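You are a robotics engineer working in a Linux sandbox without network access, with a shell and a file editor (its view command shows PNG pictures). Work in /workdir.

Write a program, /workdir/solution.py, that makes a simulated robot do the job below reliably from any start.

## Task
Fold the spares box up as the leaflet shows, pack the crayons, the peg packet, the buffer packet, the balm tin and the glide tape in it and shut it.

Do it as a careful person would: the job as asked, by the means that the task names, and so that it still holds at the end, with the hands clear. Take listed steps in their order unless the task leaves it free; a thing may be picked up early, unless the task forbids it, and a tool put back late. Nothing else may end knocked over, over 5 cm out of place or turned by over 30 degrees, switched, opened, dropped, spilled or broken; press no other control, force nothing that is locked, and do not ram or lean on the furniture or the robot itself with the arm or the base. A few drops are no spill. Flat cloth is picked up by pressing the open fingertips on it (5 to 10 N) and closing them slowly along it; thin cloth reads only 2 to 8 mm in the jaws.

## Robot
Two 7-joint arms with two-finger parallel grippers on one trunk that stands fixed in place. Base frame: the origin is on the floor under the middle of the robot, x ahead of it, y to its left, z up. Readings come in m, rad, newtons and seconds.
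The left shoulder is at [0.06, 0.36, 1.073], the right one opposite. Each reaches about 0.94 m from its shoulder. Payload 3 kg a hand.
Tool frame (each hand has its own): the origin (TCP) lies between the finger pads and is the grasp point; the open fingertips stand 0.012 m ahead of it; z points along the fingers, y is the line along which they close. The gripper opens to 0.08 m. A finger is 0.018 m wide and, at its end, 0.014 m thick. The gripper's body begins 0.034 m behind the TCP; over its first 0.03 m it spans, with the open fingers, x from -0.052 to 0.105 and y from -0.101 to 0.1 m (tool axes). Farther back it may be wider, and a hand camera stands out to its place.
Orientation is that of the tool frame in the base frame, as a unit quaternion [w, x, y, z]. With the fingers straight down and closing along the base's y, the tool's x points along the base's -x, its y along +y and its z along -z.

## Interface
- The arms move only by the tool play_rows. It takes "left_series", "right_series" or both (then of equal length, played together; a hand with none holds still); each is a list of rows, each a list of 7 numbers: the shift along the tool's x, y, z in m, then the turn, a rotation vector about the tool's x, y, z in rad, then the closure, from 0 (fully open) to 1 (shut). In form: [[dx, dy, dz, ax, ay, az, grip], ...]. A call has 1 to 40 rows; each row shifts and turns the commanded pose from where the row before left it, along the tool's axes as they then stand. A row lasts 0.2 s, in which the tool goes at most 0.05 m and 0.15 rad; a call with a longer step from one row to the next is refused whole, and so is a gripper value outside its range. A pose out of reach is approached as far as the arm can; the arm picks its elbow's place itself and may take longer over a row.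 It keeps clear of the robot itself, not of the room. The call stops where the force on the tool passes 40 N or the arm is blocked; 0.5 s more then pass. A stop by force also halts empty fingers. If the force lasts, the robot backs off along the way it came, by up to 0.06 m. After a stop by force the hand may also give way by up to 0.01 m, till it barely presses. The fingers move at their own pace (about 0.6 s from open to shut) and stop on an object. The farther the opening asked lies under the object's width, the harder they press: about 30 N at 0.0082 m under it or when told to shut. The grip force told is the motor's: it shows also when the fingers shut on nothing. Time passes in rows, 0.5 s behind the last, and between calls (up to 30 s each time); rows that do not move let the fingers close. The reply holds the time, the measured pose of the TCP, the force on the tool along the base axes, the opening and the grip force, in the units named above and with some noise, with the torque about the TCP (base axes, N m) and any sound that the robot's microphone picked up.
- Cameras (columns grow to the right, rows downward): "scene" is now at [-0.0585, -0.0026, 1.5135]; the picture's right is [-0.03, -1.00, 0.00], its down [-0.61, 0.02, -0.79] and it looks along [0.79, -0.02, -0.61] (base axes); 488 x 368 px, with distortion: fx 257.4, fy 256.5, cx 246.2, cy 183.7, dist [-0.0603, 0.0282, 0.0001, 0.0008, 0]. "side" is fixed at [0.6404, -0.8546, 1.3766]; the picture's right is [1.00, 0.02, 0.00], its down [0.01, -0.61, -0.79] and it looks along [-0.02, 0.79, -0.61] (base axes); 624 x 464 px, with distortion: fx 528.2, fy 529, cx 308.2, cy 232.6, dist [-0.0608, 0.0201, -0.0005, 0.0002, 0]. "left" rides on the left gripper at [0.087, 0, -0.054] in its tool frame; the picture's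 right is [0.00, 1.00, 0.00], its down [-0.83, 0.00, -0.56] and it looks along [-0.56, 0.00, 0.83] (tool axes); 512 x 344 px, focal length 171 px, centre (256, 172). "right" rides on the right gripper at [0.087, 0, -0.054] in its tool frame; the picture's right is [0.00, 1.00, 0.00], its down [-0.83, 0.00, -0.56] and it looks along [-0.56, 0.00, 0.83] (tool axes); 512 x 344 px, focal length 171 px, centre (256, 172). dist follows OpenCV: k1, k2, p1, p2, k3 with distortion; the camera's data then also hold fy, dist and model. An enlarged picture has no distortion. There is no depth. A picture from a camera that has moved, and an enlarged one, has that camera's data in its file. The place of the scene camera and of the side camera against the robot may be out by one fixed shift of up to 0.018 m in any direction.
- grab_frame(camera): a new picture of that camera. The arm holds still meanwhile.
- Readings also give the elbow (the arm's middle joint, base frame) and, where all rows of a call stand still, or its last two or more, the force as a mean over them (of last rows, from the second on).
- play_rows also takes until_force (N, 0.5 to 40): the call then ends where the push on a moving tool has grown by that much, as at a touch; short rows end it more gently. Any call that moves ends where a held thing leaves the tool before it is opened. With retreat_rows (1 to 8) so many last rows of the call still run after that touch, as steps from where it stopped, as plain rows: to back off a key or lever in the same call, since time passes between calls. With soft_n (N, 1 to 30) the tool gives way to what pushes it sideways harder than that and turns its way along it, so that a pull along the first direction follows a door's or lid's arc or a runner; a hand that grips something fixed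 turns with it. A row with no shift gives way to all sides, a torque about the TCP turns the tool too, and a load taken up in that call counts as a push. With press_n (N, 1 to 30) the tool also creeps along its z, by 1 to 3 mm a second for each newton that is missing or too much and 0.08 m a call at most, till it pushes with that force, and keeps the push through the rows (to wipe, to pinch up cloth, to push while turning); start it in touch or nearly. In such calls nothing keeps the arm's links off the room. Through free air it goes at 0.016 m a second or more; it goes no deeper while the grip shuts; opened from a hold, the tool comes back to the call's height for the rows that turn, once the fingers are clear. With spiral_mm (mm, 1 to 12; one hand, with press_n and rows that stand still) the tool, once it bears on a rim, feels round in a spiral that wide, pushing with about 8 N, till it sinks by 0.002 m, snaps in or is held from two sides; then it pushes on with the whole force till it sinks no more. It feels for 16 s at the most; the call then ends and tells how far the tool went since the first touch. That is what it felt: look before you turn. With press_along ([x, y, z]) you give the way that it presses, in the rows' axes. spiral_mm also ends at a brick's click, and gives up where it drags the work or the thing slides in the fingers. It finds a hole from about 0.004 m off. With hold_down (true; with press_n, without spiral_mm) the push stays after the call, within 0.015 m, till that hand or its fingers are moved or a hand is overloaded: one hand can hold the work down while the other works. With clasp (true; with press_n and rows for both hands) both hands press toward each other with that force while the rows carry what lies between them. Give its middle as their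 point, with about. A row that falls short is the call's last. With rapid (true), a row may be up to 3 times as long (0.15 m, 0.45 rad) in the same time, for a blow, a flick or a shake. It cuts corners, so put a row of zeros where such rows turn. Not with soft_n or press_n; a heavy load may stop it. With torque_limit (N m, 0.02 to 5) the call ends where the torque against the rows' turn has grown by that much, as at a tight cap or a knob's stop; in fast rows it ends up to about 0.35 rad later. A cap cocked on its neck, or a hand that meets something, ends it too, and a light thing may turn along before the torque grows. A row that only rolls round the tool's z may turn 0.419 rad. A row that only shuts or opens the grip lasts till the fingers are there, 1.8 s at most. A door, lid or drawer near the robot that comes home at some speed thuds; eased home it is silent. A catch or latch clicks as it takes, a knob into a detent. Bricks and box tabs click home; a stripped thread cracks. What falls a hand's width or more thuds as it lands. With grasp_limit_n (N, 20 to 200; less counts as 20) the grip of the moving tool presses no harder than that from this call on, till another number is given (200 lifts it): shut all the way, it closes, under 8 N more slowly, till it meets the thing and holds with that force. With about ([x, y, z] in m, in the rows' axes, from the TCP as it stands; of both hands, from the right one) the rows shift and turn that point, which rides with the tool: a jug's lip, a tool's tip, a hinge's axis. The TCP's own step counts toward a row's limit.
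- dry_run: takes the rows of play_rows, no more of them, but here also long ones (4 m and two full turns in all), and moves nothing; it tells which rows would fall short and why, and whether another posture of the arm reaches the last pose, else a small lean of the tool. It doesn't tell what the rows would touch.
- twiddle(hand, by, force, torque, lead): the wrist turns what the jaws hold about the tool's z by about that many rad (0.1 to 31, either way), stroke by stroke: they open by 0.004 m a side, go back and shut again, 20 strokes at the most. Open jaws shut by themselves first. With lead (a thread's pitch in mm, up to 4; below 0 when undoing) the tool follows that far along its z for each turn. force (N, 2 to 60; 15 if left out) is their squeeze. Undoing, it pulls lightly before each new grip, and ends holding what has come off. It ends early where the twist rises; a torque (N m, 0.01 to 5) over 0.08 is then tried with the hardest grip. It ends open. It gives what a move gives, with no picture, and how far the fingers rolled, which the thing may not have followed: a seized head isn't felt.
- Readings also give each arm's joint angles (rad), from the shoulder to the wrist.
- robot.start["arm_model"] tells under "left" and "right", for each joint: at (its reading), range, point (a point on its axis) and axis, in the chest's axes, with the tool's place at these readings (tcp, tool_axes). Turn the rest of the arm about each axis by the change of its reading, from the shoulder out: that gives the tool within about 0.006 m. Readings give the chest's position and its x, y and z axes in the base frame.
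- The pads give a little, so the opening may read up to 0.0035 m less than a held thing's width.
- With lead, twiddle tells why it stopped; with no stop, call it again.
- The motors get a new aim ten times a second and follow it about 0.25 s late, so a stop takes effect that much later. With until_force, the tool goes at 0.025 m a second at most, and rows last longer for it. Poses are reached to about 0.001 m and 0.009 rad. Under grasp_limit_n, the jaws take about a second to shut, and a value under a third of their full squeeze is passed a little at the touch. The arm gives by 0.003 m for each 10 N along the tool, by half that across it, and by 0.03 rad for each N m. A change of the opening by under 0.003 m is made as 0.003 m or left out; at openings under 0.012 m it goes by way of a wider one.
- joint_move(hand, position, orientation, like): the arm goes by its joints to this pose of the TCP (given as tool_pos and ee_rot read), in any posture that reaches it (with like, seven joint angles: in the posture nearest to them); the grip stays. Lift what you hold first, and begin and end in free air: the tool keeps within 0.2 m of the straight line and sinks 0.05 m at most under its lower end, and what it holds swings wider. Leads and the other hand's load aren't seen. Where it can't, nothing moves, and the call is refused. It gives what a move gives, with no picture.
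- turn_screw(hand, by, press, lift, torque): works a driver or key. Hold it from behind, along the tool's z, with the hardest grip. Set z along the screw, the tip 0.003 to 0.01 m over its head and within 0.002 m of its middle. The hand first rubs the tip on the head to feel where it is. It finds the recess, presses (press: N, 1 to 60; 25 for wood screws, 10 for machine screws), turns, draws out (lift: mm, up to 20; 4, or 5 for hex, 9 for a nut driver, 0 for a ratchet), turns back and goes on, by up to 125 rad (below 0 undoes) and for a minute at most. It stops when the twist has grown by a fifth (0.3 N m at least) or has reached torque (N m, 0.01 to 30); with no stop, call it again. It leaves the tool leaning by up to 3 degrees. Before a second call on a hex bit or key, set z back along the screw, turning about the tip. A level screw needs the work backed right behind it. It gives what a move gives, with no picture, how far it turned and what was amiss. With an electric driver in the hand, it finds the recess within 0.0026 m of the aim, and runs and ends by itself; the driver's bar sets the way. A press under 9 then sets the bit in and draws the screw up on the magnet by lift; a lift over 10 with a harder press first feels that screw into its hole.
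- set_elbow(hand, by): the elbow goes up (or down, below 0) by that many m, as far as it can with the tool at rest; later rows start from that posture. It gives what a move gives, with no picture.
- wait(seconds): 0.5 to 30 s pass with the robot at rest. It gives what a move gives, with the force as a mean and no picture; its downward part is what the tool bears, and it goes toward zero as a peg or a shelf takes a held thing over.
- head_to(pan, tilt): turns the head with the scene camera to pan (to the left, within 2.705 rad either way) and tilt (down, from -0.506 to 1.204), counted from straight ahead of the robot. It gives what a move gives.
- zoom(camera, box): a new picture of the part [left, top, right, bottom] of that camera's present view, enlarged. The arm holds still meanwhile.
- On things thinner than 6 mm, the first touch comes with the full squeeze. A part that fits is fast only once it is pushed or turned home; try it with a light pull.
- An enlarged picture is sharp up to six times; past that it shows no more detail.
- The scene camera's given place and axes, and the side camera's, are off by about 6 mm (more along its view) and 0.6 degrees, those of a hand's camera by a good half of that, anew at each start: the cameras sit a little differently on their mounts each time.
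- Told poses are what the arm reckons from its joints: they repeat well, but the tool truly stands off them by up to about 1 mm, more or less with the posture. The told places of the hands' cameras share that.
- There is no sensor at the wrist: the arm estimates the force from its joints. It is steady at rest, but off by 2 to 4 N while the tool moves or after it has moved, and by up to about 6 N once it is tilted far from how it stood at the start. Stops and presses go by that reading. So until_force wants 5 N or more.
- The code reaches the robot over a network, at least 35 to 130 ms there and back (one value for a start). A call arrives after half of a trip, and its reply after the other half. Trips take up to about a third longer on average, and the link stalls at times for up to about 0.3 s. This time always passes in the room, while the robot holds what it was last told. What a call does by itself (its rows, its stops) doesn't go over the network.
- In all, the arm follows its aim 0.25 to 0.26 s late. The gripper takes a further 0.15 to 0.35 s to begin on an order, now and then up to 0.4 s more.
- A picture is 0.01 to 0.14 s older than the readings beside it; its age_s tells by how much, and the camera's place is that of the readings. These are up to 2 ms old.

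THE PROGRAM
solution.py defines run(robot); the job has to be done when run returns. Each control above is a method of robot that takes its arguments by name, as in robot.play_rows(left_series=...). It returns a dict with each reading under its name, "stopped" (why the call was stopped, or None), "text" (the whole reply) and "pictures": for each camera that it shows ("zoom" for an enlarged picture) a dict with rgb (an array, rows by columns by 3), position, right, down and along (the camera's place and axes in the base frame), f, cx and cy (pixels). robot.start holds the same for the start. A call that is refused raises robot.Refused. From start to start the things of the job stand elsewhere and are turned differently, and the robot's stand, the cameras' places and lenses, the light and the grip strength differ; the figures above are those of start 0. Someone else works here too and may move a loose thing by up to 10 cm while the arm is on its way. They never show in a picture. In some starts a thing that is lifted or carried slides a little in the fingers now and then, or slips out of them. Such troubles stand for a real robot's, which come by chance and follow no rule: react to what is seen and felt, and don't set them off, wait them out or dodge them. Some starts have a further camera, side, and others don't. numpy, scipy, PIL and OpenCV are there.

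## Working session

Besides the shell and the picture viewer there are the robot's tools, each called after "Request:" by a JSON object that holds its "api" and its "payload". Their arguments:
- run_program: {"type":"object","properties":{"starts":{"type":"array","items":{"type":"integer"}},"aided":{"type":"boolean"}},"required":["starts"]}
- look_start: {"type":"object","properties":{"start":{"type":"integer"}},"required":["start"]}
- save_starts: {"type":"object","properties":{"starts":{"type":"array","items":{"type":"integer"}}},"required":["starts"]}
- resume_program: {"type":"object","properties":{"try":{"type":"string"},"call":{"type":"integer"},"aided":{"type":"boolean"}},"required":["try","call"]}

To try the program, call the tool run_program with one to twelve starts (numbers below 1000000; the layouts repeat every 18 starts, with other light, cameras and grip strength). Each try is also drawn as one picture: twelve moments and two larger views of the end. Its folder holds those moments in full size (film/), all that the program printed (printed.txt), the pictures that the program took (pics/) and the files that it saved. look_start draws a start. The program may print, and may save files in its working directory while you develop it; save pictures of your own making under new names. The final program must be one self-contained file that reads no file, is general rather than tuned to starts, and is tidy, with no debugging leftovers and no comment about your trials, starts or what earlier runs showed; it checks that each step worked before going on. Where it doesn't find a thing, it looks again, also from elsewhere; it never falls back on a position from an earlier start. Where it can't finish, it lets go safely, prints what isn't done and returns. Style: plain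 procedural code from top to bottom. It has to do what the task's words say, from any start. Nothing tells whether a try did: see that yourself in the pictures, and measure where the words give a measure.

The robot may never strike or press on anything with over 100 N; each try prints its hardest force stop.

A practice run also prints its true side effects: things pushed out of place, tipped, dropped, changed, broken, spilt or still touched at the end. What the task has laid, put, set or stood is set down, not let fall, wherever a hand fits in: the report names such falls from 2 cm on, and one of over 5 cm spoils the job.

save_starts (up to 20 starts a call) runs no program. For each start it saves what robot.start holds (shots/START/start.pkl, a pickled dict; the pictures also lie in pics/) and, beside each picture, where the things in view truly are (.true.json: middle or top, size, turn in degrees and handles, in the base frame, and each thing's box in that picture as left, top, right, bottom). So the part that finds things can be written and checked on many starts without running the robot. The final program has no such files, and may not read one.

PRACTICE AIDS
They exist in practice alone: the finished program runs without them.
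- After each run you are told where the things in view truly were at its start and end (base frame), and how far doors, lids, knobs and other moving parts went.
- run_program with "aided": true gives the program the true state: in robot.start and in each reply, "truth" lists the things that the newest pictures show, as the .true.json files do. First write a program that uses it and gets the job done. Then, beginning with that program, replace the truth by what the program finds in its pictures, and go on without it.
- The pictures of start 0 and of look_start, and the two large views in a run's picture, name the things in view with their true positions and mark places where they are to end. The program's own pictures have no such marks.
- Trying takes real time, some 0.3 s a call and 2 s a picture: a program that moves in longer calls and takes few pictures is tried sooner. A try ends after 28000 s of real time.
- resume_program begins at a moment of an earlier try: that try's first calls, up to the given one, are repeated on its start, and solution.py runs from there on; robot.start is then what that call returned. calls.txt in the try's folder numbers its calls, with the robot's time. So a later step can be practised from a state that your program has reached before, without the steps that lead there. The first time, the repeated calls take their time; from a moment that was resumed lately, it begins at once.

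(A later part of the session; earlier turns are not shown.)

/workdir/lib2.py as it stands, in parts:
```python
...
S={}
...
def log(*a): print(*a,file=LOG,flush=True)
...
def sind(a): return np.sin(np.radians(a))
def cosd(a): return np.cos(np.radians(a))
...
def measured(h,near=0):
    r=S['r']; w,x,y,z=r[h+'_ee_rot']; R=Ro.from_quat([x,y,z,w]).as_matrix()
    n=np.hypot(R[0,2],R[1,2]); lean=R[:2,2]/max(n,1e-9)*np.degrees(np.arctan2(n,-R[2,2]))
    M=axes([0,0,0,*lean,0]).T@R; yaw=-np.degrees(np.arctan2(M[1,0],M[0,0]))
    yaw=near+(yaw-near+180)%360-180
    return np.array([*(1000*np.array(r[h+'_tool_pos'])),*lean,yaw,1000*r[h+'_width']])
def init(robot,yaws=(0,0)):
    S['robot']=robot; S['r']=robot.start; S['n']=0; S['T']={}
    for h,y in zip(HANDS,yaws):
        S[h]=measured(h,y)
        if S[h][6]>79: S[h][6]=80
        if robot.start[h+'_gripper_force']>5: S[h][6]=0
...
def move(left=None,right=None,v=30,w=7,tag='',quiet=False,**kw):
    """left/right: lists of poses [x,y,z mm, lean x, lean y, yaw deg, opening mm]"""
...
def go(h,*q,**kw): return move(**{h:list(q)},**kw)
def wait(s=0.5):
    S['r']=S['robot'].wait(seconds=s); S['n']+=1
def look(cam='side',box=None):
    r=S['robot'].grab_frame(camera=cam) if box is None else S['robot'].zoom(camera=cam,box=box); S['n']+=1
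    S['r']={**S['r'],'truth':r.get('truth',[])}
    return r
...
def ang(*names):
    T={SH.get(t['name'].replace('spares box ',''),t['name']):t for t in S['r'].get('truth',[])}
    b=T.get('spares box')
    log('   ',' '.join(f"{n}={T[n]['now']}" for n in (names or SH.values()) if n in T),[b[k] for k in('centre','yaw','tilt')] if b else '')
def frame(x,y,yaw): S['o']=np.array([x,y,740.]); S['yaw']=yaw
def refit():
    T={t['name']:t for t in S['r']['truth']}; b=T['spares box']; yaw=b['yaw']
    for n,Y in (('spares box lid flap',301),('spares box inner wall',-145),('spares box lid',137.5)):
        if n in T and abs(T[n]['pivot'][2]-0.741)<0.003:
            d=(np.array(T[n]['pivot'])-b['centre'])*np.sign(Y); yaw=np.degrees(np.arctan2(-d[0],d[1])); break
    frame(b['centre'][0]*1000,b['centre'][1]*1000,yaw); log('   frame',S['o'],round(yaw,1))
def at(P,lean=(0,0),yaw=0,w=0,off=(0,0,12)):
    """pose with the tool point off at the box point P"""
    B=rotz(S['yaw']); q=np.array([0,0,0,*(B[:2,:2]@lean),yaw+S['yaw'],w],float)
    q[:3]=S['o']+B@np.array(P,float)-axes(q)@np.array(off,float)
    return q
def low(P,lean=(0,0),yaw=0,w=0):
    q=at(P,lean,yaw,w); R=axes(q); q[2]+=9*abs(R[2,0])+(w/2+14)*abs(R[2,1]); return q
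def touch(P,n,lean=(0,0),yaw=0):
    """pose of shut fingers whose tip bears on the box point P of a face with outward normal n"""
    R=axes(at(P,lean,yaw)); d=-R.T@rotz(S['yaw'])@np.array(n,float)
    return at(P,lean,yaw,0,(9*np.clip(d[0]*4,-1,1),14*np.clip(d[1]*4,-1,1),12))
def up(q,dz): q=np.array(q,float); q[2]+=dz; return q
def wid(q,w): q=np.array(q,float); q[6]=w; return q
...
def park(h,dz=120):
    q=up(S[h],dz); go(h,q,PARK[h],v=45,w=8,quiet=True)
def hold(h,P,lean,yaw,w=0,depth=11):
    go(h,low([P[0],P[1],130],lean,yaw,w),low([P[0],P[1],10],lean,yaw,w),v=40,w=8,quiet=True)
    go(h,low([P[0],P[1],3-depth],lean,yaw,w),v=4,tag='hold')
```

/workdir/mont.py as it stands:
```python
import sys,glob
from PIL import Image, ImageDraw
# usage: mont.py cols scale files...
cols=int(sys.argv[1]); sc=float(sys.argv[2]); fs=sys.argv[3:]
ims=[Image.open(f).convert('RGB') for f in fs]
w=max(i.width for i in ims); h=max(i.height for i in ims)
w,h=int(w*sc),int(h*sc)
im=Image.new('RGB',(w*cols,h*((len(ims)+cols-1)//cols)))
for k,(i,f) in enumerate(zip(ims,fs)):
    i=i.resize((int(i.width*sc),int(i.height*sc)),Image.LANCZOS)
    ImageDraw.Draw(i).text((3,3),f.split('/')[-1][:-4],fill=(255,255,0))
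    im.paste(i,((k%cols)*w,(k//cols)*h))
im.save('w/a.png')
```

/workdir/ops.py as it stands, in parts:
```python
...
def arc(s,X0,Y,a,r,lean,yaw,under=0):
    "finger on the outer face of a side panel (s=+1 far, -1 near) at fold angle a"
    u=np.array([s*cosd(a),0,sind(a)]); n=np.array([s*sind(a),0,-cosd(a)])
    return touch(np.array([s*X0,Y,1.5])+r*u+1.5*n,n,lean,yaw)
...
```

Request:
{"api": "resume_program", "payload": {"try": "018_start2", "call": 37, "aided": true}}

```text
start 2: the program ran to its end; ended at 180 s after 19 calls; force stops 0; side effects: spares box lid is still touched; picture: runs/019_start2/film.png
truly, at the start (base frame, m): spares box middle [0.697, -0.125, 0.741], turned 2.0 degrees; crayons middle [0.639, 0.299, 0.749], turned 6.0 degrees; spares box inside top [0.697, -0.123, 0.743], turned 2.0 degrees; peg packet middle [0.811, 0.279, 0.75], turned -116.0 degrees; buffer packet middle [0.607, -0.393, 0.749], turned -69.0 degrees; balm tin middle [0.718, -0.372, 0.75], turned -72.0 degrees; glide tape middle [0.816, -0.428, 0.749], turned -102.0 degrees; spares box lid flap middle [0.688, 0.197, 0.741], turned to 0.0 degrees (shut 90.0, open 0.0); spares box lid middle [0.691, 0.094, 0.741], turned to 0.0 degrees (shut 90.0, open 0.0); spares box left lid wing middle [0.579, 0.094, 0.741], turned to 0.0 degrees (shut 90.0, open 0.0); spares box right lid wing middle [0.802, 0.101, 0.741], turned to 0.0 degrees (shut 90.0, open 0.0); spares box left front ear middle [0.578, -0.241, 0.741], turned to -0.0 degrees (shut 90.0, open 0.0); spares box back wall middle [0.694, -0.013, 0.741], turned to -0.0 degrees (shut 90.0, open 0.0); spares box left back ear middle [0.572, -0.017, 0.741], turned to 0.0 degrees (shut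 90.0, open 0.0); spares box right back ear middle [0.816, -0.01, 0.741], turned to 0.0 degrees (shut 90.0, open 0.0); spares box inner wall middle [0.702, -0.294, 0.741], turned to -0.0 degrees (shut 90.0, open 0.0)
truly, at the end (base frame, m): spares box middle [0.602, -0.127, 0.742], turned 1.0 degrees; crayons middle [0.639, 0.299, 0.749], turned 6.0 degrees; spares box inside top [0.602, -0.125, 0.743], turned 1.0 degrees; peg packet middle [0.811, 0.279, 0.75], turned -116.0 degrees; buffer packet middle [0.607, -0.393, 0.749], turned -69.0 degrees; balm tin middle [0.718, -0.372, 0.75], turned -72.0 degrees; glide tape middle [0.816, -0.428, 0.749], turned -102.0 degrees; spares box lid middle [0.597, 0.092, 0.741], turned to 0.0 degrees (shut 90.0, open 0.0); spares box lid flap middle [0.595, 0.195, 0.741], turned to 0.1 degrees (shut 90.0, open 0.0); spares box right lid wing middle [0.708, 0.098, 0.746], turned to 13.6 degrees (shut 90.0, open 0.0); spares box left lid wing middle [0.485, 0.093, 0.741], turned to 0.0 degrees (shut 90.0, open 0.0); spares box back wall middle [0.599, -0.015, 0.741], turned to -0.0 degrees (shut 90.0, open 0.0); spares box right back ear middle [0.679, -0.038, 0.775], turned to 81.7 degrees (shut 90.0, open 0.0); spares box left back ear middle [0.513, -0.043, 0.778], turned to 85.4 degrees (shut 90.0, open 0.0); spares box right side middle [0.707, -0.125, 0.766], turned to 69.5 degrees (shut 90.0, open 0.0); spares box left side middle [0.491, -0.129, 0.763], turned to 56.7 degrees (shut 90.0, open 0.0)
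truly, parts that move: spares box lid flap turns from 90 (shut) to 0 (open) degrees: 0 at the start, 0 to 0.1 on the way, 0.1 at the end; spares box lid turns from 90 (shut) to 0 (open) degrees: 0 at the start, 0 to 0 on the way, 0 at the end; spares box left lid wing turns from 90 (shut) to 0 (open) degrees: 0 at the start, 0 to 0 on the way, 0 at the end; spares box right lid wing turns from 90 (shut) to 0 (open) degrees: 0 at the start, 0 to 13.6 on the way, 13.6 at the end; spares box left front ear turns from 90 (shut) to 0 (open) degrees: -0 at the start, -1.3 to 156.8 on the way, 79.8 at the end; spares box back wall turns from 90 (shut) to 0 (open) degrees: -0 at the start, -0 to -0 on the way, -0 at the end; spares box left back ear turns from 90 (shut) to 0 (open) degrees: 0 at the start, -1.3 to 160.3 on the way, 85.4 at the end; spares box right back ear turns from 90 (shut) to 0 (open) degrees: 0 at the start, -2.9 to 160.6 on the way, 81.7 at the end
```

```bash
cd /workdir; ./L 400; tail -3 runs/018_start2/calls.txt
```

```text
runs/019_start2
 frame [ 593. -125. 740.] 0.0
#5 hold L e[ 0.1 0.6 13.2] F[-11. 4. 29.]
#7 ear R e[-3.4 -0.8 -9.5] F[-1. -0. 3.]
 sF=68.0 eFf=155.3 [[0.591, -0.125, 0.742], 0.0, 0]
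 sF=66.1 eFf=82.2 [[0.591, -0.125, 0.742], 0.0, 0]
#10 ear R e[-2. -0.3 -8.9] F[0. 2. 3.]
 sN=67.9 eNf=156.8 [[0.592, -0.125, 0.742], 0.0, 0]
 sN=65.1 eNf=79.9 [[0.592, -0.125, 0.742], 0.0, 0]
#13 ear R e[-2.8 0.5 -9.2] F[2. 1. 3.]
 sN=57.6 eNf=79.8 eNb=160.3 eFb=-1.0 [[0.602, -0.127, 0.742], 1.0, 0]
 sN=56.7 eNf=79.8 eNb=85.6 eFb=-1.0 [[0.602, -0.127, 0.742], 1.0, 0]
#16 ear R e[-2.1 0.5 -6.6] F[-3. 1. 11.]
 sF=92.0 eFf=81.9 eNb=85.4 eFb=160.6 [[0.602, -0.127, 0.741], 1.0, 0]
 sF=69.5 eFf=81.9 eNb=85.4 eFb=81.7 [[0.602, -0.127, 0.742], 1.0, 0]
 sN=56.7 sF=69.5 eNb=85.4 eFb=81.7 h4=-0.0 h5=0.0 flap=0.1 wN=0.0 wF=13.6 [[0.602, -0.127, 0.742], 1.0, 0]
35 110.9 s play_rows
36 112.3 s play_rows
37 112.4 s grab_frame
```

```bash
cd /workdir; ls runs/019_start2/pics; python mont.py 1 1 runs/019_start2/pics/*zoom.png
```

```text
055_side.json
055_side.png
081_zoom.json
081_zoom.png
```

View /workdir/w/a.png

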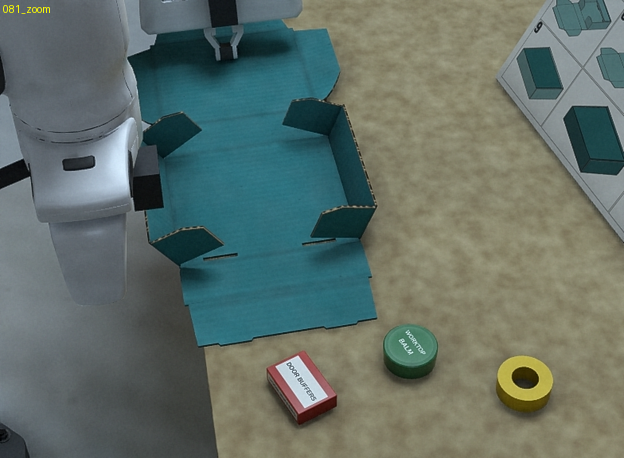

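```bash
cd /workdir; cat >> lib2.py <<'EOF'
def sync(h): S[h][:6]=measured(h,S[h][5])[:6]
def unpress(h,dz=100):
    go(h,up(S[h],dz),quiet=True); sync(h)
EOF
cat >> ops.py <<'EOF'
def frontlift(top=90):
    h='right'; lean=(20,40); yaw=90
    def Q(a,X=-80,r=92):
        u=np.array([0,-cosd(a),sind(a)]); n=np.array([0,-sind(a),-cosd(a)])
        return touch(np.array([X,-86.5,1.5])+r*u+1.5*n,n,lean,yaw)
    q=Q(-6,-84,100); out=q.copy(); out[0]-=25; out[1]-=10
    go(h,up(out,120),out,v=40,w=8,quiet=True); go(h,q,v=6,tag='front in')
    go(h,Q(5,-84,98),Q(15,-80,96),v=5,tag='front 15'); ang('h1','h2','h3','sN','sF','eNf','eFf')
    go(h,Q(25,-65),Q(35,-45),Q(45,-25),Q(60,-10),v=8,tag='front 60'); ang('h1','h2','h3','sN','sF','eNf','eFf')
    go(h,Q(75,-10),Q(top,-10),v=8,tag='front top'); ang('h1','h2','h3','sN','sF','eNf','eFf')
    go(h,*[Q(a,-10) for a in np.linspace(top-10,30,5)],v=12,quiet=True)
    q=S[h].copy(); q[1]-=25; go(h,q,up(q,100),quiet=True); ang()
def roll(w=34):
    h='right'; N=('h1','h2','h3','sN','sF','eNf','eFf')
    def back(Y,z,t=12): return at([0,Y,z],(0,t),0,w,(0,w/2+14,12))
    def Q1(a,r=92): return back(-86.5-r*cosd(a)-1.5*sind(a),1.5+r*sind(a)-1.5*cosd(a))
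    def Q2(a,r=42): return back(-86.5-r*cosd(a)-1.5*sind(a),53+r*sind(a)-1.5*cosd(a))
    q=Q1(35); q[1]-=20
    go(h,up(q,80),q,v=40,w=8,quiet=True)
    go(h,*[Q1(a) for a in (40,55,70,85)],v=8,tag='roll 85'); ang(*N)
    for a in (110,135,155,175):
        go(h,Q2(a-10),Q2(a),v=6,tag=f'roll {a}'); ang(*N)
    look('side',[200,220,400,370])
    def outer(z,t,ww=w): return at([0,-88.5,z],(0,t),0,ww,(0,-ww/2,12))
    for z,t in ((42,10),(30,5),(18,0)):
        go(h,outer(z,t),v=3,tag=f'down {z}'); ang(*N)
    look('side',[200,220,400,370])
    for ww in (28,22,16,12,8,4):
        go(h,outer(18,0,ww),outer(18,0,ww),outer(18,0,ww),v=3,tag=f'squeeze {ww}'); ang(*N)
    look('side',[200,220,400,370])
    go(h,wid(S[h],30),wid(S[h],30),wid(S[h],30),quiet=True); go(h,up(S[h],100),quiet=True); ang()
EOF
cat lib2.py ops.py > solution.py; cat >> solution.py <<'EOF'
def run(robot):
    init(robot,(-90,0)); look('scene'); refit()
    unpress('left',50)
    P={'left':((0,250),(0,-10),-90),'right':((0,-165),(0,20),90)}
    def both(z): return {h:[low([*p,z],l,a)] for h,(p,l,a) in P.items()}
    move(**both(100),v=40,w=8,quiet=True); move(**both(10),quiet=True); move(**both(-2),v=4)
    frame(570,-127,0); move(**both(-2),v=8); move(**both(5),v=4,quiet=True); move(**both(100),quiet=True)
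    park('right',10); look('side'); refit()
    hold('left',(0,35),(0,-10),0,0,depth=13)
    frontlift()
    unpress('left',100)
    hold('left',(0,122),(0,-35),90,0,depth=13)
    roll()
    park('right'); look('side',[150,150,450,370]); ang()
EOF
```

```text
(no output)
```

Request:
{"api": "resume_program", "payload": {"try": "019_start2", "call": 56, "aided": true}}

```text
start 2: the program crashed; ended at 242 s after 31 calls; force stops 1, the hardest at 41 N; side effects: spares box back is still touched; spares box left front ear is still touched; spares box right back ear is still touched; picture: runs/020_start2/film.png
truly, at the start (base frame, m): spares box middle [0.697, -0.125, 0.741], turned 2.0 degrees; crayons middle [0.639, 0.299, 0.749], turned 6.0 degrees; spares box inside top [0.697, -0.123, 0.743], turned 2.0 degrees; peg packet middle [0.811, 0.279, 0.75], turned -116.0 degrees; buffer packet middle [0.607, -0.393, 0.749], turned -69.0 degrees; balm tin middle [0.718, -0.372, 0.75], turned -72.0 degrees; glide tape middle [0.816, -0.428, 0.749], turned -102.0 degrees; spares box lid flap middle [0.688, 0.197, 0.741], turned to 0.0 degrees (shut 90.0, open 0.0); spares box lid middle [0.691, 0.094, 0.741], turned to 0.0 degrees (shut 90.0, open 0.0); spares box left lid wing middle [0.579, 0.094, 0.741], turned to 0.0 degrees (shut 90.0, open 0.0); spares box right lid wing middle [0.802, 0.101, 0.741], turned to 0.0 degrees (shut 90.0, open 0.0); spares box left front ear middle [0.578, -0.241, 0.741], turned to -0.0 degrees (shut 90.0, open 0.0); spares box back wall middle [0.694, -0.013, 0.741], turned to -0.0 degrees (shut 90.0, open 0.0); spares box left back ear middle [0.572, -0.017, 0.741], turned to 0.0 degrees (shut 90.0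, open 0.0); spares box right back ear middle [0.816, -0.01, 0.741], turned to 0.0 degrees (shut 90.0, open 0.0); spares box inner wall middle [0.702, -0.294, 0.741], turned to -0.0 degrees (shut 90.0, open 0.0)
truly, at the end (base frame, m): spares box middle [0.604, -0.111, 0.741], turned 32.0 degrees; crayons middle [0.639, 0.299, 0.749], turned 6.0 degrees; spares box inside top [0.603, -0.11, 0.743], turned 32.0 degrees; peg packet middle [0.811, 0.279, 0.75], turned -116.0 degrees; buffer packet middle [0.607, -0.393, 0.749], turned -69.0 degrees; balm tin middle [0.718, -0.372, 0.75], turned -72.0 degrees; glide tape middle [0.816, -0.428, 0.749], turned -102.0 degrees; spares box back wall middle [0.545, -0.016, 0.741], turned to -0.0 degrees (shut 90.0, open 0.0); spares box left front ear middle [0.586, -0.224, 0.774], turned to 85.1 degrees (shut 90.0, open 0.0); spares box right back ear middle [0.626, 0.004, 0.775], turned to 82.8 degrees (shut 90.0, open 0.0); spares box left side middle [0.516, -0.166, 0.766], turned to 75.0 degrees (shut 90.0, open 0.0); spares box front wall middle [0.659, -0.2, 0.76], turned to 44.9 degrees (shut 90.0, open 0.0); spares box wall top middle [0.67, -0.218, 0.78], turned to 0.8 degrees (shut 90.0, open 0.0); spares box inner wall middle [0.68, -0.234, 0.801], turned to 1.0 degrees (shut 90.0, open 0.0); spares box lid middle [0.489, 0.075, 0.741], turned to 0.0 degrees (shut 90.0, open 0.0); spares box left back ear middle [0.488, -0.072, 0.773], turned to 66.9 degrees (shut 90.0, open 0.0)
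truly, parts that move: spares box lid flap turns from 90 (shut) to 0 (open) degrees: 0 at the start, 0 to 0.1 on the way, 0.1 at the end; spares box lid turns from 90 (shut) to 0 (open) degrees: 0 at the start, 0 to 0 on the way, 0 at the end; spares box left lid wing turns from 90 (shut) to 0 (open) degrees: 0 at the start, 0 to 0 on the way, 0 at the end; spares box right lid wing turns from 90 (shut) to 0 (open) degrees: 0 at the start, 0 to 13.7 on the way, 13.7 at the end; spares box left front ear turns from 90 (shut) to 0 (open) degrees: -0 at the start, -1.3 to 156.8 on the way, 85.1 at the end; spares box back wall turns from 90 (shut) to 0 (open) degrees: -0 at the start, -0 to -0 on the way, -0 at the end; spares box left back ear turns from 90 (shut) to 0 (open) degrees: 0 at the start, -1.3 to 160.3 on the way, 66.9 at the end; spares box right back ear turns from 90 (shut) to 0 (open) degrees: 0 at the start, -1 to 160.6 on the way, 82.8 at the end
stopped
```

```bash
cd /workdir; ./L 400; d=$(ls -d runs/* | tail -1); python mont.py 2 0.8 $d/pics/*zoom.png
```

```text
runs/020_start2
 frame [ 602. -127. 740.] 1.3
#5 L e[0.6 0.1 5.4] F[-5. 2. 13.] R e[-0.5 -0.4 5. ] F[-5. 1. 16.]
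#6 L e[ 3.2 -0.1 5.5] F[4. 1. 8.] R e[ 2. -1.8 5.2] F[ 7. 1. 10.]
 frame [ 572. -126. 740.] -0.0
#12 hold L e[ 0.8 -1.2 11.8] F[-8. 5. 21.]
#14 front in R e[-1.5 -0.6 0.2] F[ 2. -1. 5.]
#15 front 15 R e[-2.2 -2.2 -0.2] F[-0. -1. -0.]
 h1=12.0 h2=5.6 h3=4.6 sN=56.7 sF=69.5 eNf=79.6 [[0.575, -0.128, 0.741], 1.0, 0]
#16 front 60 R e[-2.6 -2.9 -0.5] F[-2. -4. 2.]
 h1=63.2 h2=6.6 h3=5.3 sN=56.9 sF=69.5 eNf=79.2 [[0.599, -0.117, 0.741], 22.0, 0]
#17 front top R e[-3. -4.3 -0.4] F[-4. -6. 5.]
 h1=94.5 h2=6.5 h3=5.4 sN=57.2 sF=69.0 eNf=99.4 [[0.607, -0.111, 0.741], 32.0, 0]
 sN=57.2 sF=68.9 eNf=79.8 eFf=82.2 eNb=63.0 eFb=81.2 h1=45.2 h2=0.8 h4=0.0 [[0.606, -0.111, 0.741], 32.0, 0]
#22 hold L e[ 1. 0.2 13.1] F[-8. 4. 31.]
#24 roll 85 R e[-1.3 -1.8 -0.7] F[ 0. -2. 2.]
 h1=44.9 h2=0.8 h3=1.0 sN=57.2 eNf=79.8 [[0.603, -0.112, 0.741], 32.0, 0]
#25 roll 110 R e[-1.8 -1.5 -0.8] F[0. 0. 1.]
 h1=44.9 h2=0.8 h3=1.0 sN=57.2 eNf=79.8 [[0.603, -0.112, 0.741], 32.0, 0]
#26 roll 135 R e[-1.1 -1.8 -0.4] F[1. 1. 2.]
 h1=44.9 h2=0.8 h3=1.0 sN=57.2 eNf=79.8 [[0.603, -0.112, 0.741], 32.0, 0]
#27 roll 155 R e[ 0.6 -1.7 3.3] F[2. 1. 9.]
 h1=44.9 h2=0.8 h3=1.0 sN=59.7 eNf=82.1 [[0.603, -0.112, 0.741], 32.0, 0]
#28 roll 175 R e[ 4.5 -1.5 11.8] F[ 8. 1. 26.] rot[ 1. -1. 0.]
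 h1=44.9 h2=0.8 h3=1.0 sN=64.7 eNf=83.5 [[0.603, -0.112, 0.741], 32.0, 0]
#30 down 42 R e[ 7. -0.4 15.4] F[12. 0. 30.] rot[ 2. -1. 0.]
 h1=44.9 h2=0.8 h3=1.0 sN=68.8 eNf=86.1 [[0.603, -0.112, 0.741], 32.0, 0]
#31 down 30 R e[13.1 1.9 30. ] F[2. 0. 8.] rot[3. 1. 1.] stops so far: 1, the hardest at 41 N stopped in row 4 (r hand): the force on the tool passed its limit at 41 N (the readings are from after the stop); the commanded pose is now the measured one
```

```bash
cd /workdir; sed -n '57,70p' runs/020_start2/calls.txt | tr '\n' ';'; python - <<'EOF'
import re
s=open('/workdir/ops.py').read()
s=s.replace("go(h,Q(5,-84,98),Q(15,-80,96),v=5","go(h,Q(5,-84,98),Q(15,-84,98),v=5")
s=s.replace("go(h,Q(25,-65),Q(35,-45),Q(45,-25),Q(60,-10),v=8","go(h,*[Q(a,-84,98) for a in (25,35,45,60)],v=8")
s=s.replace("go(h,Q(75,-10),Q(top,-10),v=8","go(h,Q(75,-84,98),Q(top,-84,98),v=8")
s=s.replace("[Q(a,-10) for a in np.linspace(top-10,30,5)]","[Q(a,-84,98) for a in np.linspace(top-10,30,5)]")
open('/workdir/ops.py','w').write(s)
s=open('/workdir/lib2.py').read()
s=s.replace("def init(robot,yaws=(0,0)):","def init(robot,yaws=(0,0),n=0):").replace("S['n']=0;","S['n']=n;")
open('/workdir/lib2.py','w').write(s)
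EOF
cat lib2.py ops.py > solution.py; cat >> solution.py <<'EOF'
def run(robot):
    init(robot,(-90,0),66); refit()
    hold('left',(-10,40),(0,0),0,60,depth=13)
    frontlift()
    unpress('left',100); refit()
    hold('left',(0,122),(0,-35),90,70,depth=13)
    roll()
    park('right'); look('side',[150,150,450,370]); ang()
EOF
```

```text
57 179.8 s grab_frame;58 180.9 s play_rows;59 183.9 s play_rows;60 185.9 s play_rows;61 187.2 s play_rows;62 188.8 s play_rows;63 189.8 s play_rows;64 191.3 s play_rows;65 194.5 s play_rows;66 194.7 s grab_frame;67 198.3 s play_rows;68 199.9 s play_rows;69 203.9 s play_rows;70 206.3 s play_rows;
```

Request:
{"api": "resume_program", "payload": {"try": "020_start2", "call": 66, "aided": true}}

```text
start 2: the program crashed; ended at 242 s after 21 calls; force stops 1, the hardest at 44 N; side effects: spares box inner is still touched; spares box back is still touched; picture: runs/021_start2/film.png
truly, at the start (base frame, m): spares box middle [0.697, -0.125, 0.741], turned 2.0 degrees; crayons middle [0.639, 0.299, 0.749], turned 6.0 degrees; spares box inside top [0.697, -0.123, 0.743], turned 2.0 degrees; peg packet middle [0.811, 0.279, 0.75], turned -116.0 degrees; buffer packet middle [0.607, -0.393, 0.749], turned -69.0 degrees; balm tin middle [0.718, -0.372, 0.75], turned -72.0 degrees; glide tape middle [0.816, -0.428, 0.749], turned -102.0 degrees; spares box lid flap middle [0.688, 0.197, 0.741], turned to 0.0 degrees (shut 90.0, open 0.0); spares box lid middle [0.691, 0.094, 0.741], turned to 0.0 degrees (shut 90.0, open 0.0); spares box left lid wing middle [0.579, 0.094, 0.741], turned to 0.0 degrees (shut 90.0, open 0.0); spares box right lid wing middle [0.802, 0.101, 0.741], turned to 0.0 degrees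 (shut 90.0, open 0.0); spares box left front ear middle [0.578, -0.241, 0.741], turned to -0.0 degrees (shut 90.0, open 0.0); spares box back wall middle [0.694, -0.013, 0.741], turned to -0.0 degrees (shut 90.0, open 0.0); spares box left back ear middle [0.572, -0.017, 0.741], turned to 0.0 degrees (shut 90.0, open 0.0); spares box right back ear middle [0.816, -0.01, 0.741], turned to 0.0 degrees (shut 90.0, open 0.0); spares box inner wall middle [0.702, -0.294, 0.741], turned to -0.0 degrees (shut 90.0, open 0.0)
truly, at the end (base frame, m): spares box middle [0.575, -0.128, 0.741], turned 0.0 degrees; crayons middle [0.639, 0.299, 0.749], turned 6.0 degrees; spares box inside top [0.575, -0.126, 0.743], turned 0.0 degrees; peg packet middle [0.811, 0.279, 0.75], turned -116.0 degrees; buffer packet middle [0.607, -0.393, 0.749], turned -69.0 degrees; balm tin middle [0.718, -0.372, 0.75], turned -72.0 degrees; glide tape middle [0.816, -0.428, 0.749], turned -102.0 degrees; spares box wall top middle [0.576, -0.197, 0.792], turned to 51.5 degrees (shut 90.0, open 0.0); spares box back wall middle [0.575, -0.015, 0.741], turned to -0.0 degrees (shut 90.0, open 0.0); spares box inner wall middle [0.576, -0.17, 0.799], turned to 9.8 degrees (shut 90.0, open 0.0); spares box front wall middle [0.576, -0.207, 0.766], turned to 105.6 degrees (shut 90.0, open 0.0); spares box right back ear middle [0.655, -0.04, 0.776], turned to 81.6 degrees (shut 90.0, open 0.0); spares box lid middle [0.574, 0.092, 0.741], turned to 0.0 degrees (shut 90.0, open 0.0); spares box left back ear middle [0.49, -0.043, 0.778], turned to 85.3 degrees (shut 90.0, open 0.0); spares box left front ear middle [0.483, -0.189, 0.773], turned to 141.3 degrees (shut 90.0, open 0.0); spares box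 right front ear middle [0.668, -0.185, 0.771], turned to 148.0 degrees (shut 90.0, open 0.0)
truly, parts that move: spares box lid flap turns from 90 (shut) to 0 (open) degrees: 0 at the start, 0 to 0.1 on the way, 0.1 at the end; spares box lid turns from 90 (shut) to 0 (open) degrees: 0 at the start, 0 to 0.1 on the way, 0 at the end; spares box left lid wing turns from 90 (shut) to 0 (open) degrees: 0 at the start, 0 to 0 on the way, 0 at the end; spares box right lid wing turns from 90 (shut) to 0 (open) degrees: 0 at the start, 0 to 13.6 on the way, 13.6 at the end; spares box left front ear turns from 90 (shut) to 0 (open) degrees: -0 at the start, -0 to 141.3 on the way, 141.3 at the end; spares box back wall turns from 90 (shut) to 0 (open) degrees: -0 at the start, -0 to 1.2 on the way, -0 at the end; spares box left back ear turns from 90 (shut) to 0 (open) degrees: 0 at the start, 0 to 85.4 on the way, 85.3 at the end; spares box right back ear turns from 90 (shut) to 0 (open) degrees: 0 at the start, 0 to 81.7 on the way, 81.6 at the end
stopped
```

```bash
cd /workdir; ./L 400; d=$(ls -d runs/* | tail -1); python mont.py 2 0.8 $d/pics/*zoom.png
```

```text
runs/021_start2
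 frame [ 572. -126. 740.] -0.0
#68 hold L e[ 1.2 -1. 13.6] F[-8. 9. 28.]
#70 front in R e[ 0. 0.5 -0.3] F[2. 1. 4.]
#71 front 15 R e[-0.9 0.3 -0.5] F[ 1. 0. -0.]
 h1=12.4 h2=5.4 h3=4.4 sN=56.7 sF=69.5 eNf=79.6 [[0.574, -0.128, 0.741], 0.0, 0]
#72 front 60 R e[-0.8 -0.2 0.1] F[ 3. -2. 2.]
 h1=55.6 h2=6.9 h3=6.0 sN=56.7 sF=69.5 eNf=79.6 [[0.575, -0.128, 0.741], 1.0, 0]
#73 front top R e[-1.2 -0.4 0.6] F[ 1. -1. 4.]
 h1=86.0 h2=6.5 h3=5.7 sN=56.7 sF=69.0 eNf=87.6 [[0.575, -0.128, 0.741], 0.0, 0]
 sN=56.7 sF=69.0 eNf=79.8 eFf=82.2 eNb=85.3 eFb=81.6 h1=40.4 h3=1.4 h4=0.0 [[0.575, -0.128, 0.741], 0.0, 0]
 frame [ 574. -128. 740.] 0.0
#78 hold L e[ 0.3 -0.3 13.3] F[-8. 5. 28.]
#80 roll 85 R e[-1.6 0.4 0.2] F[-1. -2. 3.]
 h1=81.6 h2=3.5 h3=2.6 eNf=84.6 eFf=86.1 [[0.574, -0.128, 0.743], 0.0, 1]
#81 roll 110 R e[-1.7 -0.5 0.6] F[-0. -2. 1.]
 h1=94.0 h2=5.1 h3=4.1 eNf=97.9 eFf=100.4 [[0.574, -0.128, 0.743], 0.0, 1]
#82 roll 135 R e[-1.9 -0. 1.4] F[ 2. -2. 4.]
 h1=102.0 h2=10.8 h3=8.7 eNf=114.9 eFf=131.3 [[0.574, -0.128, 0.742], 0.0, 0]
#83 roll 155 R e[-1.4 1.3 3.5] F[ 0. 2. 11.]
 h1=104.3 h2=23.6 h3=13.0 eNf=123.6 eFf=138.3 [[0.574, -0.128, 0.741], 0.0, 0]
#84 roll 175 R e[-1.4 2.8 5.5] F[ 1. 2. 13.]
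 h1=103.7 h2=45.8 h3=13.0 eNf=135.1 eFf=138.5 [[0.574, -0.128, 0.741], 0.0, 0]
#86 down 42 R e[-1.2 1.1 9.7] F[-3. -2. 25.] rot[0. 1. 1.]
 h1=105.1 h2=50.0 h3=12.6 eNf=140.4 eFf=145.8 [[0.574, -0.128, 0.741], 0.0, 0]
#87 down 30 R e[ 0.3 0.9 24.2] F[ 0. -1. 8.] rot[0. 5. 1.] stops so far: 1, the hardest at 44 N stopped in row 4 (r hand): the force on the tool passed its limit at 44 N (the readings are from after the stop); the commanded pose is now the measured one
```

```bash
cd /workdir; cat lib2.py ops.py > solution.py; cat >> solution.py <<'EOF'
def run(robot):
    init(robot,(-180,0),16); refit()
    park('right'); park('left'); look('scene')
    hold('right',(25,-40),(8,0),180,70,depth=13)
    h='left'
    def Q(a): return arc(-1,96,30,a,38,(48,-10),0)
    q=Q(-25); out=q.copy(); out[0]-=40
    go(h,up(out,140),out,q,v=40,w=8,quiet=True)
    last=-25
    for top,t in ((120,0),(120,0),(120,0),(120,3),(120,10),(120,30),(120,30),(138,0),(138,10),(138,30)):
        go(h,*[Q(a) for a in np.linspace(last,top,8)],v=12,quiet=True)
        if t: wait(t)
        log('top',top,'wait',t,S['r']['left_ft_force']); ang('sN'); last=35
        go(h,*[Q(a) for a in np.linspace(top,last,8)],v=12,quiet=True); ang('sN')
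    wait(30); ang('sN')
EOF
```

```text
(no output)
```

Request:
{"api": "resume_program", "payload": {"try": "017_start2", "call": 16, "aided": true}}

```text
start 2: the program ran to its end; ended at 266 s after 33 calls; force stops 0; side effects: spares box is still touched; spares box front is still touched; picture: runs/022_start2/film.png
truly, at the start (base frame, m): spares box middle [0.697, -0.125, 0.741], turned 2.0 degrees; crayons middle [0.639, 0.299, 0.749], turned 6.0 degrees; spares box inside top [0.697, -0.123, 0.743], turned 2.0 degrees; peg packet middle [0.811, 0.279, 0.75], turned -116.0 degrees; buffer packet middle [0.607, -0.393, 0.749], turned -69.0 degrees; balm tin middle [0.718, -0.372, 0.75], turned -72.0 degrees; glide tape middle [0.816, -0.428, 0.749], turned -102.0 degrees; spares box lid flap middle [0.688, 0.197, 0.741], turned to 0.0 degrees (shut 90.0, open 0.0); spares box lid middle [0.691, 0.094, 0.741], turned to 0.0 degrees (shut 90.0, open 0.0); spares box left lid wing middle [0.579, 0.094, 0.741], turned to 0.0 degrees (shut 90.0, open 0.0); spares box right lid wing middle [0.802, 0.101, 0.741], turned to 0.0 degrees (shut 90.0, open 0.0); spares box left front ear middle [0.578, -0.241, 0.741], turned to -0.0 degrees (shut 90.0, open 0.0); spares box back wall middle [0.694, -0.013, 0.741], turned to -0.0 degrees (shut 90.0, open 0.0); spares box left back ear middle [0.572, -0.017, 0.741], turned to 0.0 degrees (shut 90.0, open 0.0); spares box right back ear middle [0.816, -0.01, 0.741], turned to 0.0 degrees (shut 90.0, open 0.0); spares box inner wall middle [0.702, -0.294, 0.741], turned to -0.0 degrees (shut 90.0, open 0.0)
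truly, at the end (base frame, m): spares box middle [0.592, -0.123, 0.741], turned 2.0 degrees; crayons middle [0.639, 0.299, 0.749], turned 6.0 degrees; spares box inside top [0.592, -0.122, 0.743], turned 2.0 degrees; peg packet middle [0.811, 0.279, 0.75], turned -116.0 degrees; buffer packet middle [0.607, -0.393, 0.749], turned -69.0 degrees; balm tin middle [0.718, -0.372, 0.75], turned -72.0 degrees; glide tape middle [0.816, -0.428, 0.749], turned -102.0 degrees; spares box left side middle [0.49, -0.126, 0.767], turned to 78.7 degrees (shut 90.0, open 0.0); spares box front wall middle [0.595, -0.236, 0.741], turned to 0.0 degrees (shut 90.0, open 0.0); spares box left back ear middle [0.487, -0.015, 0.766], turned to 0.0 degrees (shut 90.0, open 0.0); spares box wall top middle [0.596, -0.265, 0.741], turned to 0.0 degrees (shut 90.0, open 0.0); spares box right side middle [0.713, -0.12, 0.748], turned to 14.7 degrees (shut 90.0, open 0.0); spares box right front ear middle [0.716, -0.232, 0.748], turned to -0.0 degrees (shut 90.0, open 0.0); spares box inner wall middle [0.597, -0.293, 0.741], turned to -0.0 degrees (shut 90.0, open 0.0); spares box left front ear middle [0.494, -0.239, 0.767], turned to 0.0 degrees (shut 90.0, open 0.0); spares box back wall middle [0.589, -0.011, 0.741], turned to 0.0 degrees (shut 90.0, open 0.0)
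truly, parts that move: spares box lid flap turns from 90 (shut) to 0 (open) degrees: 0 at the start, 0 to 0 on the way, 0 at the end; spares box lid turns from 90 (shut) to 0 (open) degrees: 0 at the start, 0 to 0 on the way, -0 at the end; spares box left lid wing turns from 90 (shut) to 0 (open) degrees: 0 at the start, 0 to 0 on the way, 0 at the end; spares box right lid wing turns from 90 (shut) to 0 (open) degrees: 0 at the start, 0 to 13.6 on the way, 13.6 at the end; spares box left front ear turns from 90 (shut) to 0 (open) degrees: -0 at the start, -0 to -0 on the way, 0 at the end; spares box back wall turns from 90 (shut) to 0 (open) degrees: -0 at the start, -0 to -0 on the way, 0 at the end; spares box left back ear turns from 90 (shut) to 0 (open) degrees: 0 at the start, 0 to 0 on the way, 0 at the end; spares box right back ear turns from 90 (shut) to 0 (open) degrees: 0 at the start, 0 to 0.1 on the way, 0.1 at the end
```

```bash
cd /workdir; ./L 100 | cut -d'[' -f1,2 | paste - - - | cut -c1-200
```

```text
runs/022_start2	 frame [ 589. -125. 740.] 1.7	#21 hold R e[ 0.7 0.2 13.3] F
top 120 wait 0 [-5.2, 2.3, -1.0]	 sN=115.8 [	 sN=57.8 [
top 120 wait 0 [-4.7, 3.5, 0.4]	 sN=116.2 [	 sN=60.8 [
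top 120 wait 0 [-3.6, 3.4, -0.1]	 sN=116.3 [	 sN=62.8 [
top 120 wait 3 [-4.2, 2.1, -0.3]	 sN=116.6 [	 sN=67.1 [
top 120 wait 10 [-2.7, 3.2, 0.6]	 sN=116.2 [	 sN=67.9 [
top 120 wait 30 [-4.1, 3.9, 1.1]	 sN=115.7 [	 sN=68.0 [
top 120 wait 30 [-3.5, 3.2, 0.9]	 sN=115.6 [	 sN=68.0 [
top 138 wait 0 [-4.7, 1.2, 0.3]	 sN=133.0 [	 sN=72.2 [
top 138 wait 10 [-5.7, 1.4, 0.7]	 sN=132.7 [	 sN=78.5 [
top 138 wait 30 [-2.8, 1.8, 0.2]	 sN=132.6 [	 sN=78.7 [
 sN=78.7 [		
```

```bash
cd /workdir; cat > ops.py <<'EOF'
A=('sN','sF','eNf','eFf','eNb','eFb')
def drag(x,y,yaw):
    P={'left':((0,220),(0,-10),-90),'right':((0,-40),(0,10),90)}
    def both(z): return {h:[low([*p,z],l,a)] for h,(p,l,a) in P.items()}
    move(**both(120),v=40,w=8,quiet=True); move(**both(10),quiet=True); move(**both(-2),v=4,quiet=True)
    frame(x,y,yaw); move(**both(-2),v=8); move(**both(5),v=4,quiet=True); move(**both(80),quiet=True)
def tiltop(top=52):
    park('right',40)
    hold('left',(118,131),(0,0),-180,80,depth=12)
    lean=(28,14)
    def E(a,r=244,dz=0): return at([96-r*cosd(a),-20,r*sind(a)+dz],lean,0,0,(-9,0,-6))
    go('right',E(0,280,100),E(0,280,-10),E(0,244,-10),v=40,quiet=True)
    go('right',*[E(a) for a in np.linspace(0,top,11)],v=10,tag='T'); wait(5); ang('sF','wF')
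    go('right',*[E(a) for a in np.linspace(top,24,5)],v=10,quiet=True); ang('sF','wF')
    go('left',up(S['left'],16),v=4,quiet=True); go('left',up(S['left'],100),quiet=True)
    go('right',*[E(a) for a in np.linspace(24,0,5)],E(0,244,-10),v=8,quiet=True); ang('sF','wF')
    go('right',E(0,280,-10),E(0,280,100),quiet=True)
def arc(s,X0,Y,a,r,lean,yaw):
    u=np.array([s*cosd(a),0,sind(a)]); n=np.array([s*sind(a),0,-cosd(a)])
    return touch(np.array([s*X0,Y,1.5])+r*u+1.5*n,n,lean,yaw)
def insist(h,tag='',dwell=8):
    goal=S[h].copy()
    for i in range(3):
        q=S[h].copy(); q[:3]+=np.clip(goal[:3]-measured(h)[:3],-5,5)
        if np.linalg.norm(S['r'][h+'_ft_force'])>26: break
        go(h,q,v=3,tag=tag,quiet=i<2)
    wait(dwell)
def farpush(X0,H,Y,top=150,h='right',lean=(-8,15),yaw=180):
    def Q(a):
        if a<80:
            e=np.array([X0+H*cosd(a)+1.5*sind(a),Y,1.5+H*sind(a)-1.5*cosd(a)])
            d=min(14,e[2]-6)
            return at(e-[0.04*(80-a),0,0],lean,yaw,0,(-9,0,12-d))
        return arc(1,X0,Y,a,H-11,lean,yaw)
    q=Q(14); out=q.copy(); out[0]+=12
    go(h,up(out,120),up(out,10),v=40,w=8,quiet=True); go(h,out,q,v=4,quiet=True)
    go(h,*[Q(a) for a in (20,30,40)],v=4,tag='far 40'); ang('sF','wF')
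    go(h,*[Q(a) for a in (50,60,70,90,100)],*[Q(a) for a in np.linspace(110,top,5)],v=5,quiet=True)
    insist(h,'far top'); ang('sF','wF','eFf','eFb')
    go(h,*[Q(a) for a in np.linspace(top,85,5)],Q(70),v=8,quiet=True)
    q=S[h].copy(); q[0]+=8; go(h,q,up(q,60),quiet=True); ang('sF','wF','eFf','eFb')
def nearpush(X0,H,Y,top=150,h='left',lean=(48,-10),yaw=0):
    def Q(a): return arc(-1,X0,Y,a,H-11,lean,yaw)
    q=Q(-25); out=q.copy(); out[0]-=40
    go(h,up(out,140),out,q,v=40,w=8,quiet=True)
    go(h,*[Q(a) for a in np.linspace(-10,top,13)],v=6,quiet=True)
    insist(h,'near top'); ang('sN','wN','eNf','eNb')
    go(h,*[Q(a) for a in np.linspace(top,70,6)],v=8,quiet=True)
    q=S[h].copy(); q[0]-=20; go(h,q,up(q,80),quiet=True); ang('sN','wN','eNf','eNb')
def ear(s,e,sig,top=145,h='right',lean=(0,10),yaw=90,hg=34,r=40):
    u=np.array([s*cosd(sig),0,sind(sig)]); m=np.array([-s*sind(sig),0,cosd(sig)]); Y=np.array([0,e,0.])
    def Q(a):
        d=Y*cosd(a)+m*sind(a); n=Y*sind(a)-m*cosd(a)
        return touch(np.array([s*96,1+e*83,1.5])+hg*u+r*d+1.5*n,n,lean,yaw)
    q=Q(-55)
    go(h,up(q,60),q,v=30,w=8,quiet=True)
    go(h,*[Q(a) for a in np.linspace(-40,top,13)],v=7,tag='ear'); wait(4); ang(*A)
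    go(h,*[Q(a) for a in np.linspace(top-15,60,6)],up(Q(60),60),v=10,quiet=True); ang(*A)
N=('h1','h2','h3','sN','sF','eNf','eFf')
def frontlift(top=90):
    h='right'; lean=(20,40); yaw=90
    def Q(a,X=-84,r=98):
        u=np.array([0,-cosd(a),sind(a)]); n=np.array([0,-sind(a),-cosd(a)])
        return touch(np.array([X,-86.5,1.5])+r*u+1.5*n,n,lean,yaw)
    q=Q(-6,-84,100); out=q.copy(); out[0]-=25; out[1]-=10
    go(h,up(out,120),out,v=40,w=8,quiet=True); go(h,q,v=6,quiet=True)
    go(h,*[Q(a) for a in np.linspace(5,top,9)],v=8,tag='front top'); wait(4); ang(*N)
    go(h,*[Q(a) for a in np.linspace(top-10,30,5)],v=12,quiet=True)
    q=S[h].copy(); q[1]-=25; go(h,q,up(q,100),quiet=True); ang(*N)
def roll(w=34):
    h='right'
    def back(Y,z,t=12): return at([0,Y,z],(0,t),0,w,(0,w/2+14,12))
    def Q1(a,r=92): return back(-86.5-r*cosd(a)-1.5*sind(a),1.5+r*sind(a)-1.5*cosd(a))
    def Q2(a,r=42): return back(-86.5-r*cosd(a)-1.5*sind(a),53+r*sind(a)-1.5*cosd(a))
    q=Q1(35); q[1]-=20
    go(h,up(q,80),q,v=40,w=8,quiet=True)
    go(h,*[Q1(a) for a in (40,55,70,85)],v=8,tag='roll 85'); ang(*N)
    for a in (110,135,155,175):
        go(h,Q2(a-10),Q2(a),v=6,tag=f'roll {a}'); ang(*N)
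    def outer(z,t,ww=w): return at([0,-88.5,z],(0,t),0,ww,(0,-ww/2,12))
    for z,t in ((42,10),(30,5),(18,0)):
        go(h,outer(z,t),v=3,tag=f'down {z}'); ang(*N)
    for ww in (28,22,16,12,8,4):
        go(h,outer(18,0,ww),outer(18,0,ww),outer(18,0,ww),v=3,tag=f'squeeze {ww}'); ang(*N)
    go(h,wid(S[h],30),wid(S[h],30),wid(S[h],30),quiet=True); go(h,up(S[h],100),quiet=True); ang()
EOF
cat lib2.py ops.py > solution.py; cat >> solution.py <<'EOF'
def run(robot):
    init(robot); refit()
    drag(556,-125,0); refit()
    tiltop(); park('right',10); look('scene'); refit()
    hold('left',(-15,35),(15,0),0,70,depth=13)
    farpush(96,52,-30)
    park('right'); park('left'); refit()
    hold('right',(25,-30),(8,0),180,70,depth=13)
    nearpush(96,52,30)
    park('left',20); unpress('right',120); go('right',at([0,-120,150],(0,10),90),quiet=True); look('scene'); refit()
    hold('left',(0,250),(0,-20),-90,70,depth=13)
    for s,e in ((1,-1),(-1,-1),(-1,1),(1,1)): ear(s,e,88)
    park('right'); unpress('left'); look('side'); refit()
    hold('left',(-10,40),(0,0),0,60,depth=13)
    frontlift()
    unpress('left',100); refit()
    hold('left',(0,122),(0,-35),90,70,depth=13)
    roll()
    park('right'); look('side',[150,150,450,370]); ang()
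EOF
```

```text
(no output)
```

Request:
{"api": "run_program", "payload": {"starts": [2], "aided": true}}

```text
start 2: the program crashed; ended at 118 s after 37 calls; force stops 1, the hardest at 40 N; side effects: spares box is still touched; spares box left side is still touched; picture: runs/023_start2/film.png
truly, at the start (base frame, m): spares box middle [0.697, -0.125, 0.741], turned 2.0 degrees; crayons middle [0.639, 0.299, 0.749], turned 6.0 degrees; spares box inside top [0.697, -0.123, 0.743], turned 2.0 degrees; peg packet middle [0.811, 0.279, 0.75], turned -116.0 degrees; buffer packet middle [0.607, -0.393, 0.749], turned -69.0 degrees; balm tin middle [0.718, -0.372, 0.75], turned -72.0 degrees; glide tape middle [0.816, -0.428, 0.749], turned -102.0 degrees; spares box lid flap middle [0.688, 0.197, 0.741], turned to 0.0 degrees (shut 90.0, open 0.0); spares box lid middle [0.691, 0.094, 0.741], turned to 0.0 degrees (shut 90.0, open 0.0); spares box left lid wing middle [0.579, 0.094, 0.741], turned to 0.0 degrees (shut 90.0, open 0.0); spares box right lid wing middle [0.802, 0.101, 0.741], turned to 0.0 degrees (shut 90.0, open 0.0); spares box left front ear middle [0.578, -0.241, 0.741], turned to -0.0 degrees (shut 90.0, open 0.0); spares box back wall middle [0.694, -0.013, 0.741], turned to -0.0 degrees (shut 90.0, open 0.0); spares box left back ear middle [0.572, -0.017, 0.741], turned to 0.0 degrees (shut 90.0, open 0.0); spares box right back ear middle [0.816, -0.01, 0.741], turned to 0.0 degrees (shut 90.0, open 0.0); spares box inner wall middle [0.702, -0.294, 0.741], turned to -0.0 degrees (shut 90.0, open 0.0)
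truly, at the end (base frame, m): spares box middle [0.584, -0.129, 0.742], turned 3.0 degrees; crayons middle [0.639, 0.299, 0.749], turned 6.0 degrees; spares box inside top [0.584, -0.127, 0.744], turned 3.0 degrees; peg packet middle [0.811, 0.279, 0.75], turned -116.0 degrees; buffer packet middle [0.607, -0.393, 0.749], turned -69.0 degrees; balm tin middle [0.718, -0.372, 0.75], turned -72.0 degrees; glide tape middle [0.816, -0.428, 0.749], turned -102.0 degrees; spares box left side middle [0.465, -0.134, 0.755], turned to 26.9 degrees (shut 90.0, open 0.0); spares box left back ear middle [0.46, -0.023, 0.755], turned to -0.1 degrees (shut 90.0, open 0.0); spares box right side middle [0.682, -0.124, 0.767], turned to 88.6 degrees (shut 90.0, open 0.0); spares box front wall middle [0.59, -0.241, 0.742], turned to 0.0 degrees (shut 90.0, open 0.0); spares box wall top middle [0.591, -0.27, 0.742], turned to 0.0 degrees (shut 90.0, open 0.0); spares box right front ear middle [0.696, -0.235, 0.767], turned to -17.3 degrees (shut 90.0, open 0.0); spares box inner wall middle [0.592, -0.298, 0.742], turned to 0.0 degrees (shut 90.0, open 0.0); spares box back wall middle [0.579, -0.017, 0.742], turned to -0.0 degrees (shut 90.0, open 0.0); spares box left front ear middle [0.471, -0.247, 0.755], turned to -0.1 degrees (shut 90.0, open 0.0)
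truly, parts that move: spares box lid flap turns from 90 (shut) to 0 (open) degrees: 0 at the start, 0 to 0.2 on the way, 0.2 at the end; spares box lid turns from 90 (shut) to 0 (open) degrees: 0 at the start, 0 to 1.4 on the way, -0 at the end; spares box left lid wing turns from 90 (shut) to 0 (open) degrees: 0 at the start, 0 to 0 on the way, 0 at the end; spares box right lid wing turns from 90 (shut) to 0 (open) degrees: 0 at the start, 0 to 45.1 on the way, 20.6 at the end; spares box left front ear turns from 90 (shut) to 0 (open) degrees: -0 at the start, -0.1 to -0 on the way, -0.1 at the end; spares box back wall turns from 90 (shut) to 0 (open) degrees: -0 at the start, -0 to 1.6 on the way, -0 at the end; spares box left back ear turns from 90 (shut) to 0 (open) degrees: 0 at the start, -0.1 to 0 on the way, -0.1 at the end; spares box right back ear turns from 90 (shut) to 0 (open) degrees: 0 at the start, -38.7 to 1.7 on the way, -19.7 at the end
stopped
```

```bash
cd /workdir; ./L 300
```

```text
runs/023_start2
 frame [ 697. -125. 740.] 1.7
#4 L e[2.7 0.3 5.6] F[ 7. 2. 13.] R e[ 2.7 -0.5 5.3] F[ 5. -0. 10.]
 frame [ 571. -126. 740.] 1.1
#9 hold L e[ 1.1 -0.1 12.8] F[-8. 6. 24.]
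#11 T R e[-0.6 -0.3 0. ] F[-3. 2. 2.]
 sF=48.6 wF=45.1 [[0.611, -0.128, 0.817], 2.0, 49]
 sF=22.3 wF=20.2 [[0.583, -0.128, 0.78], 2.0, 22]
 sF=22.7 wF=20.6 [[0.582, -0.128, 0.742], 3.0, 0]
 frame [ 582. -128. 740.] 2.9
#21 hold L e[ 0.1 -0.1 13.3] F[-6. 9. 27.]
#24 far 40 R e[ 0.9 -2.7 -0. ] F[ 5. -1. -2.]
 sF=41.4 [[0.583, -0.129, 0.741], 3.0, 0]
#28 far top R e[ 6.7 -8.9 6.2] F[ 12. -13. 12.]
 sF=149.2 eFf=-34.6 eFb=-38.7 [[0.582, -0.129, 0.741], 3.0, 0]
 sF=88.7 eFf=-17.3 eFb=-19.7 [[0.582, -0.129, 0.741], 3.0, 0]
 frame [ 582. -129. 740.] 2.9
#35 hold R e[ 0.2 -1.2 12.8] F[-10. -4. 34.]
#37 L e[-82.9 10.9 -20.3] F[-1. 1. -2.] stops so far: 1, the hardest at 40 N stopped in row 10 (r hand): the force on the tool passed its limit at 40 N (the readings are from after the stop); the commanded pose is now the measured one
```

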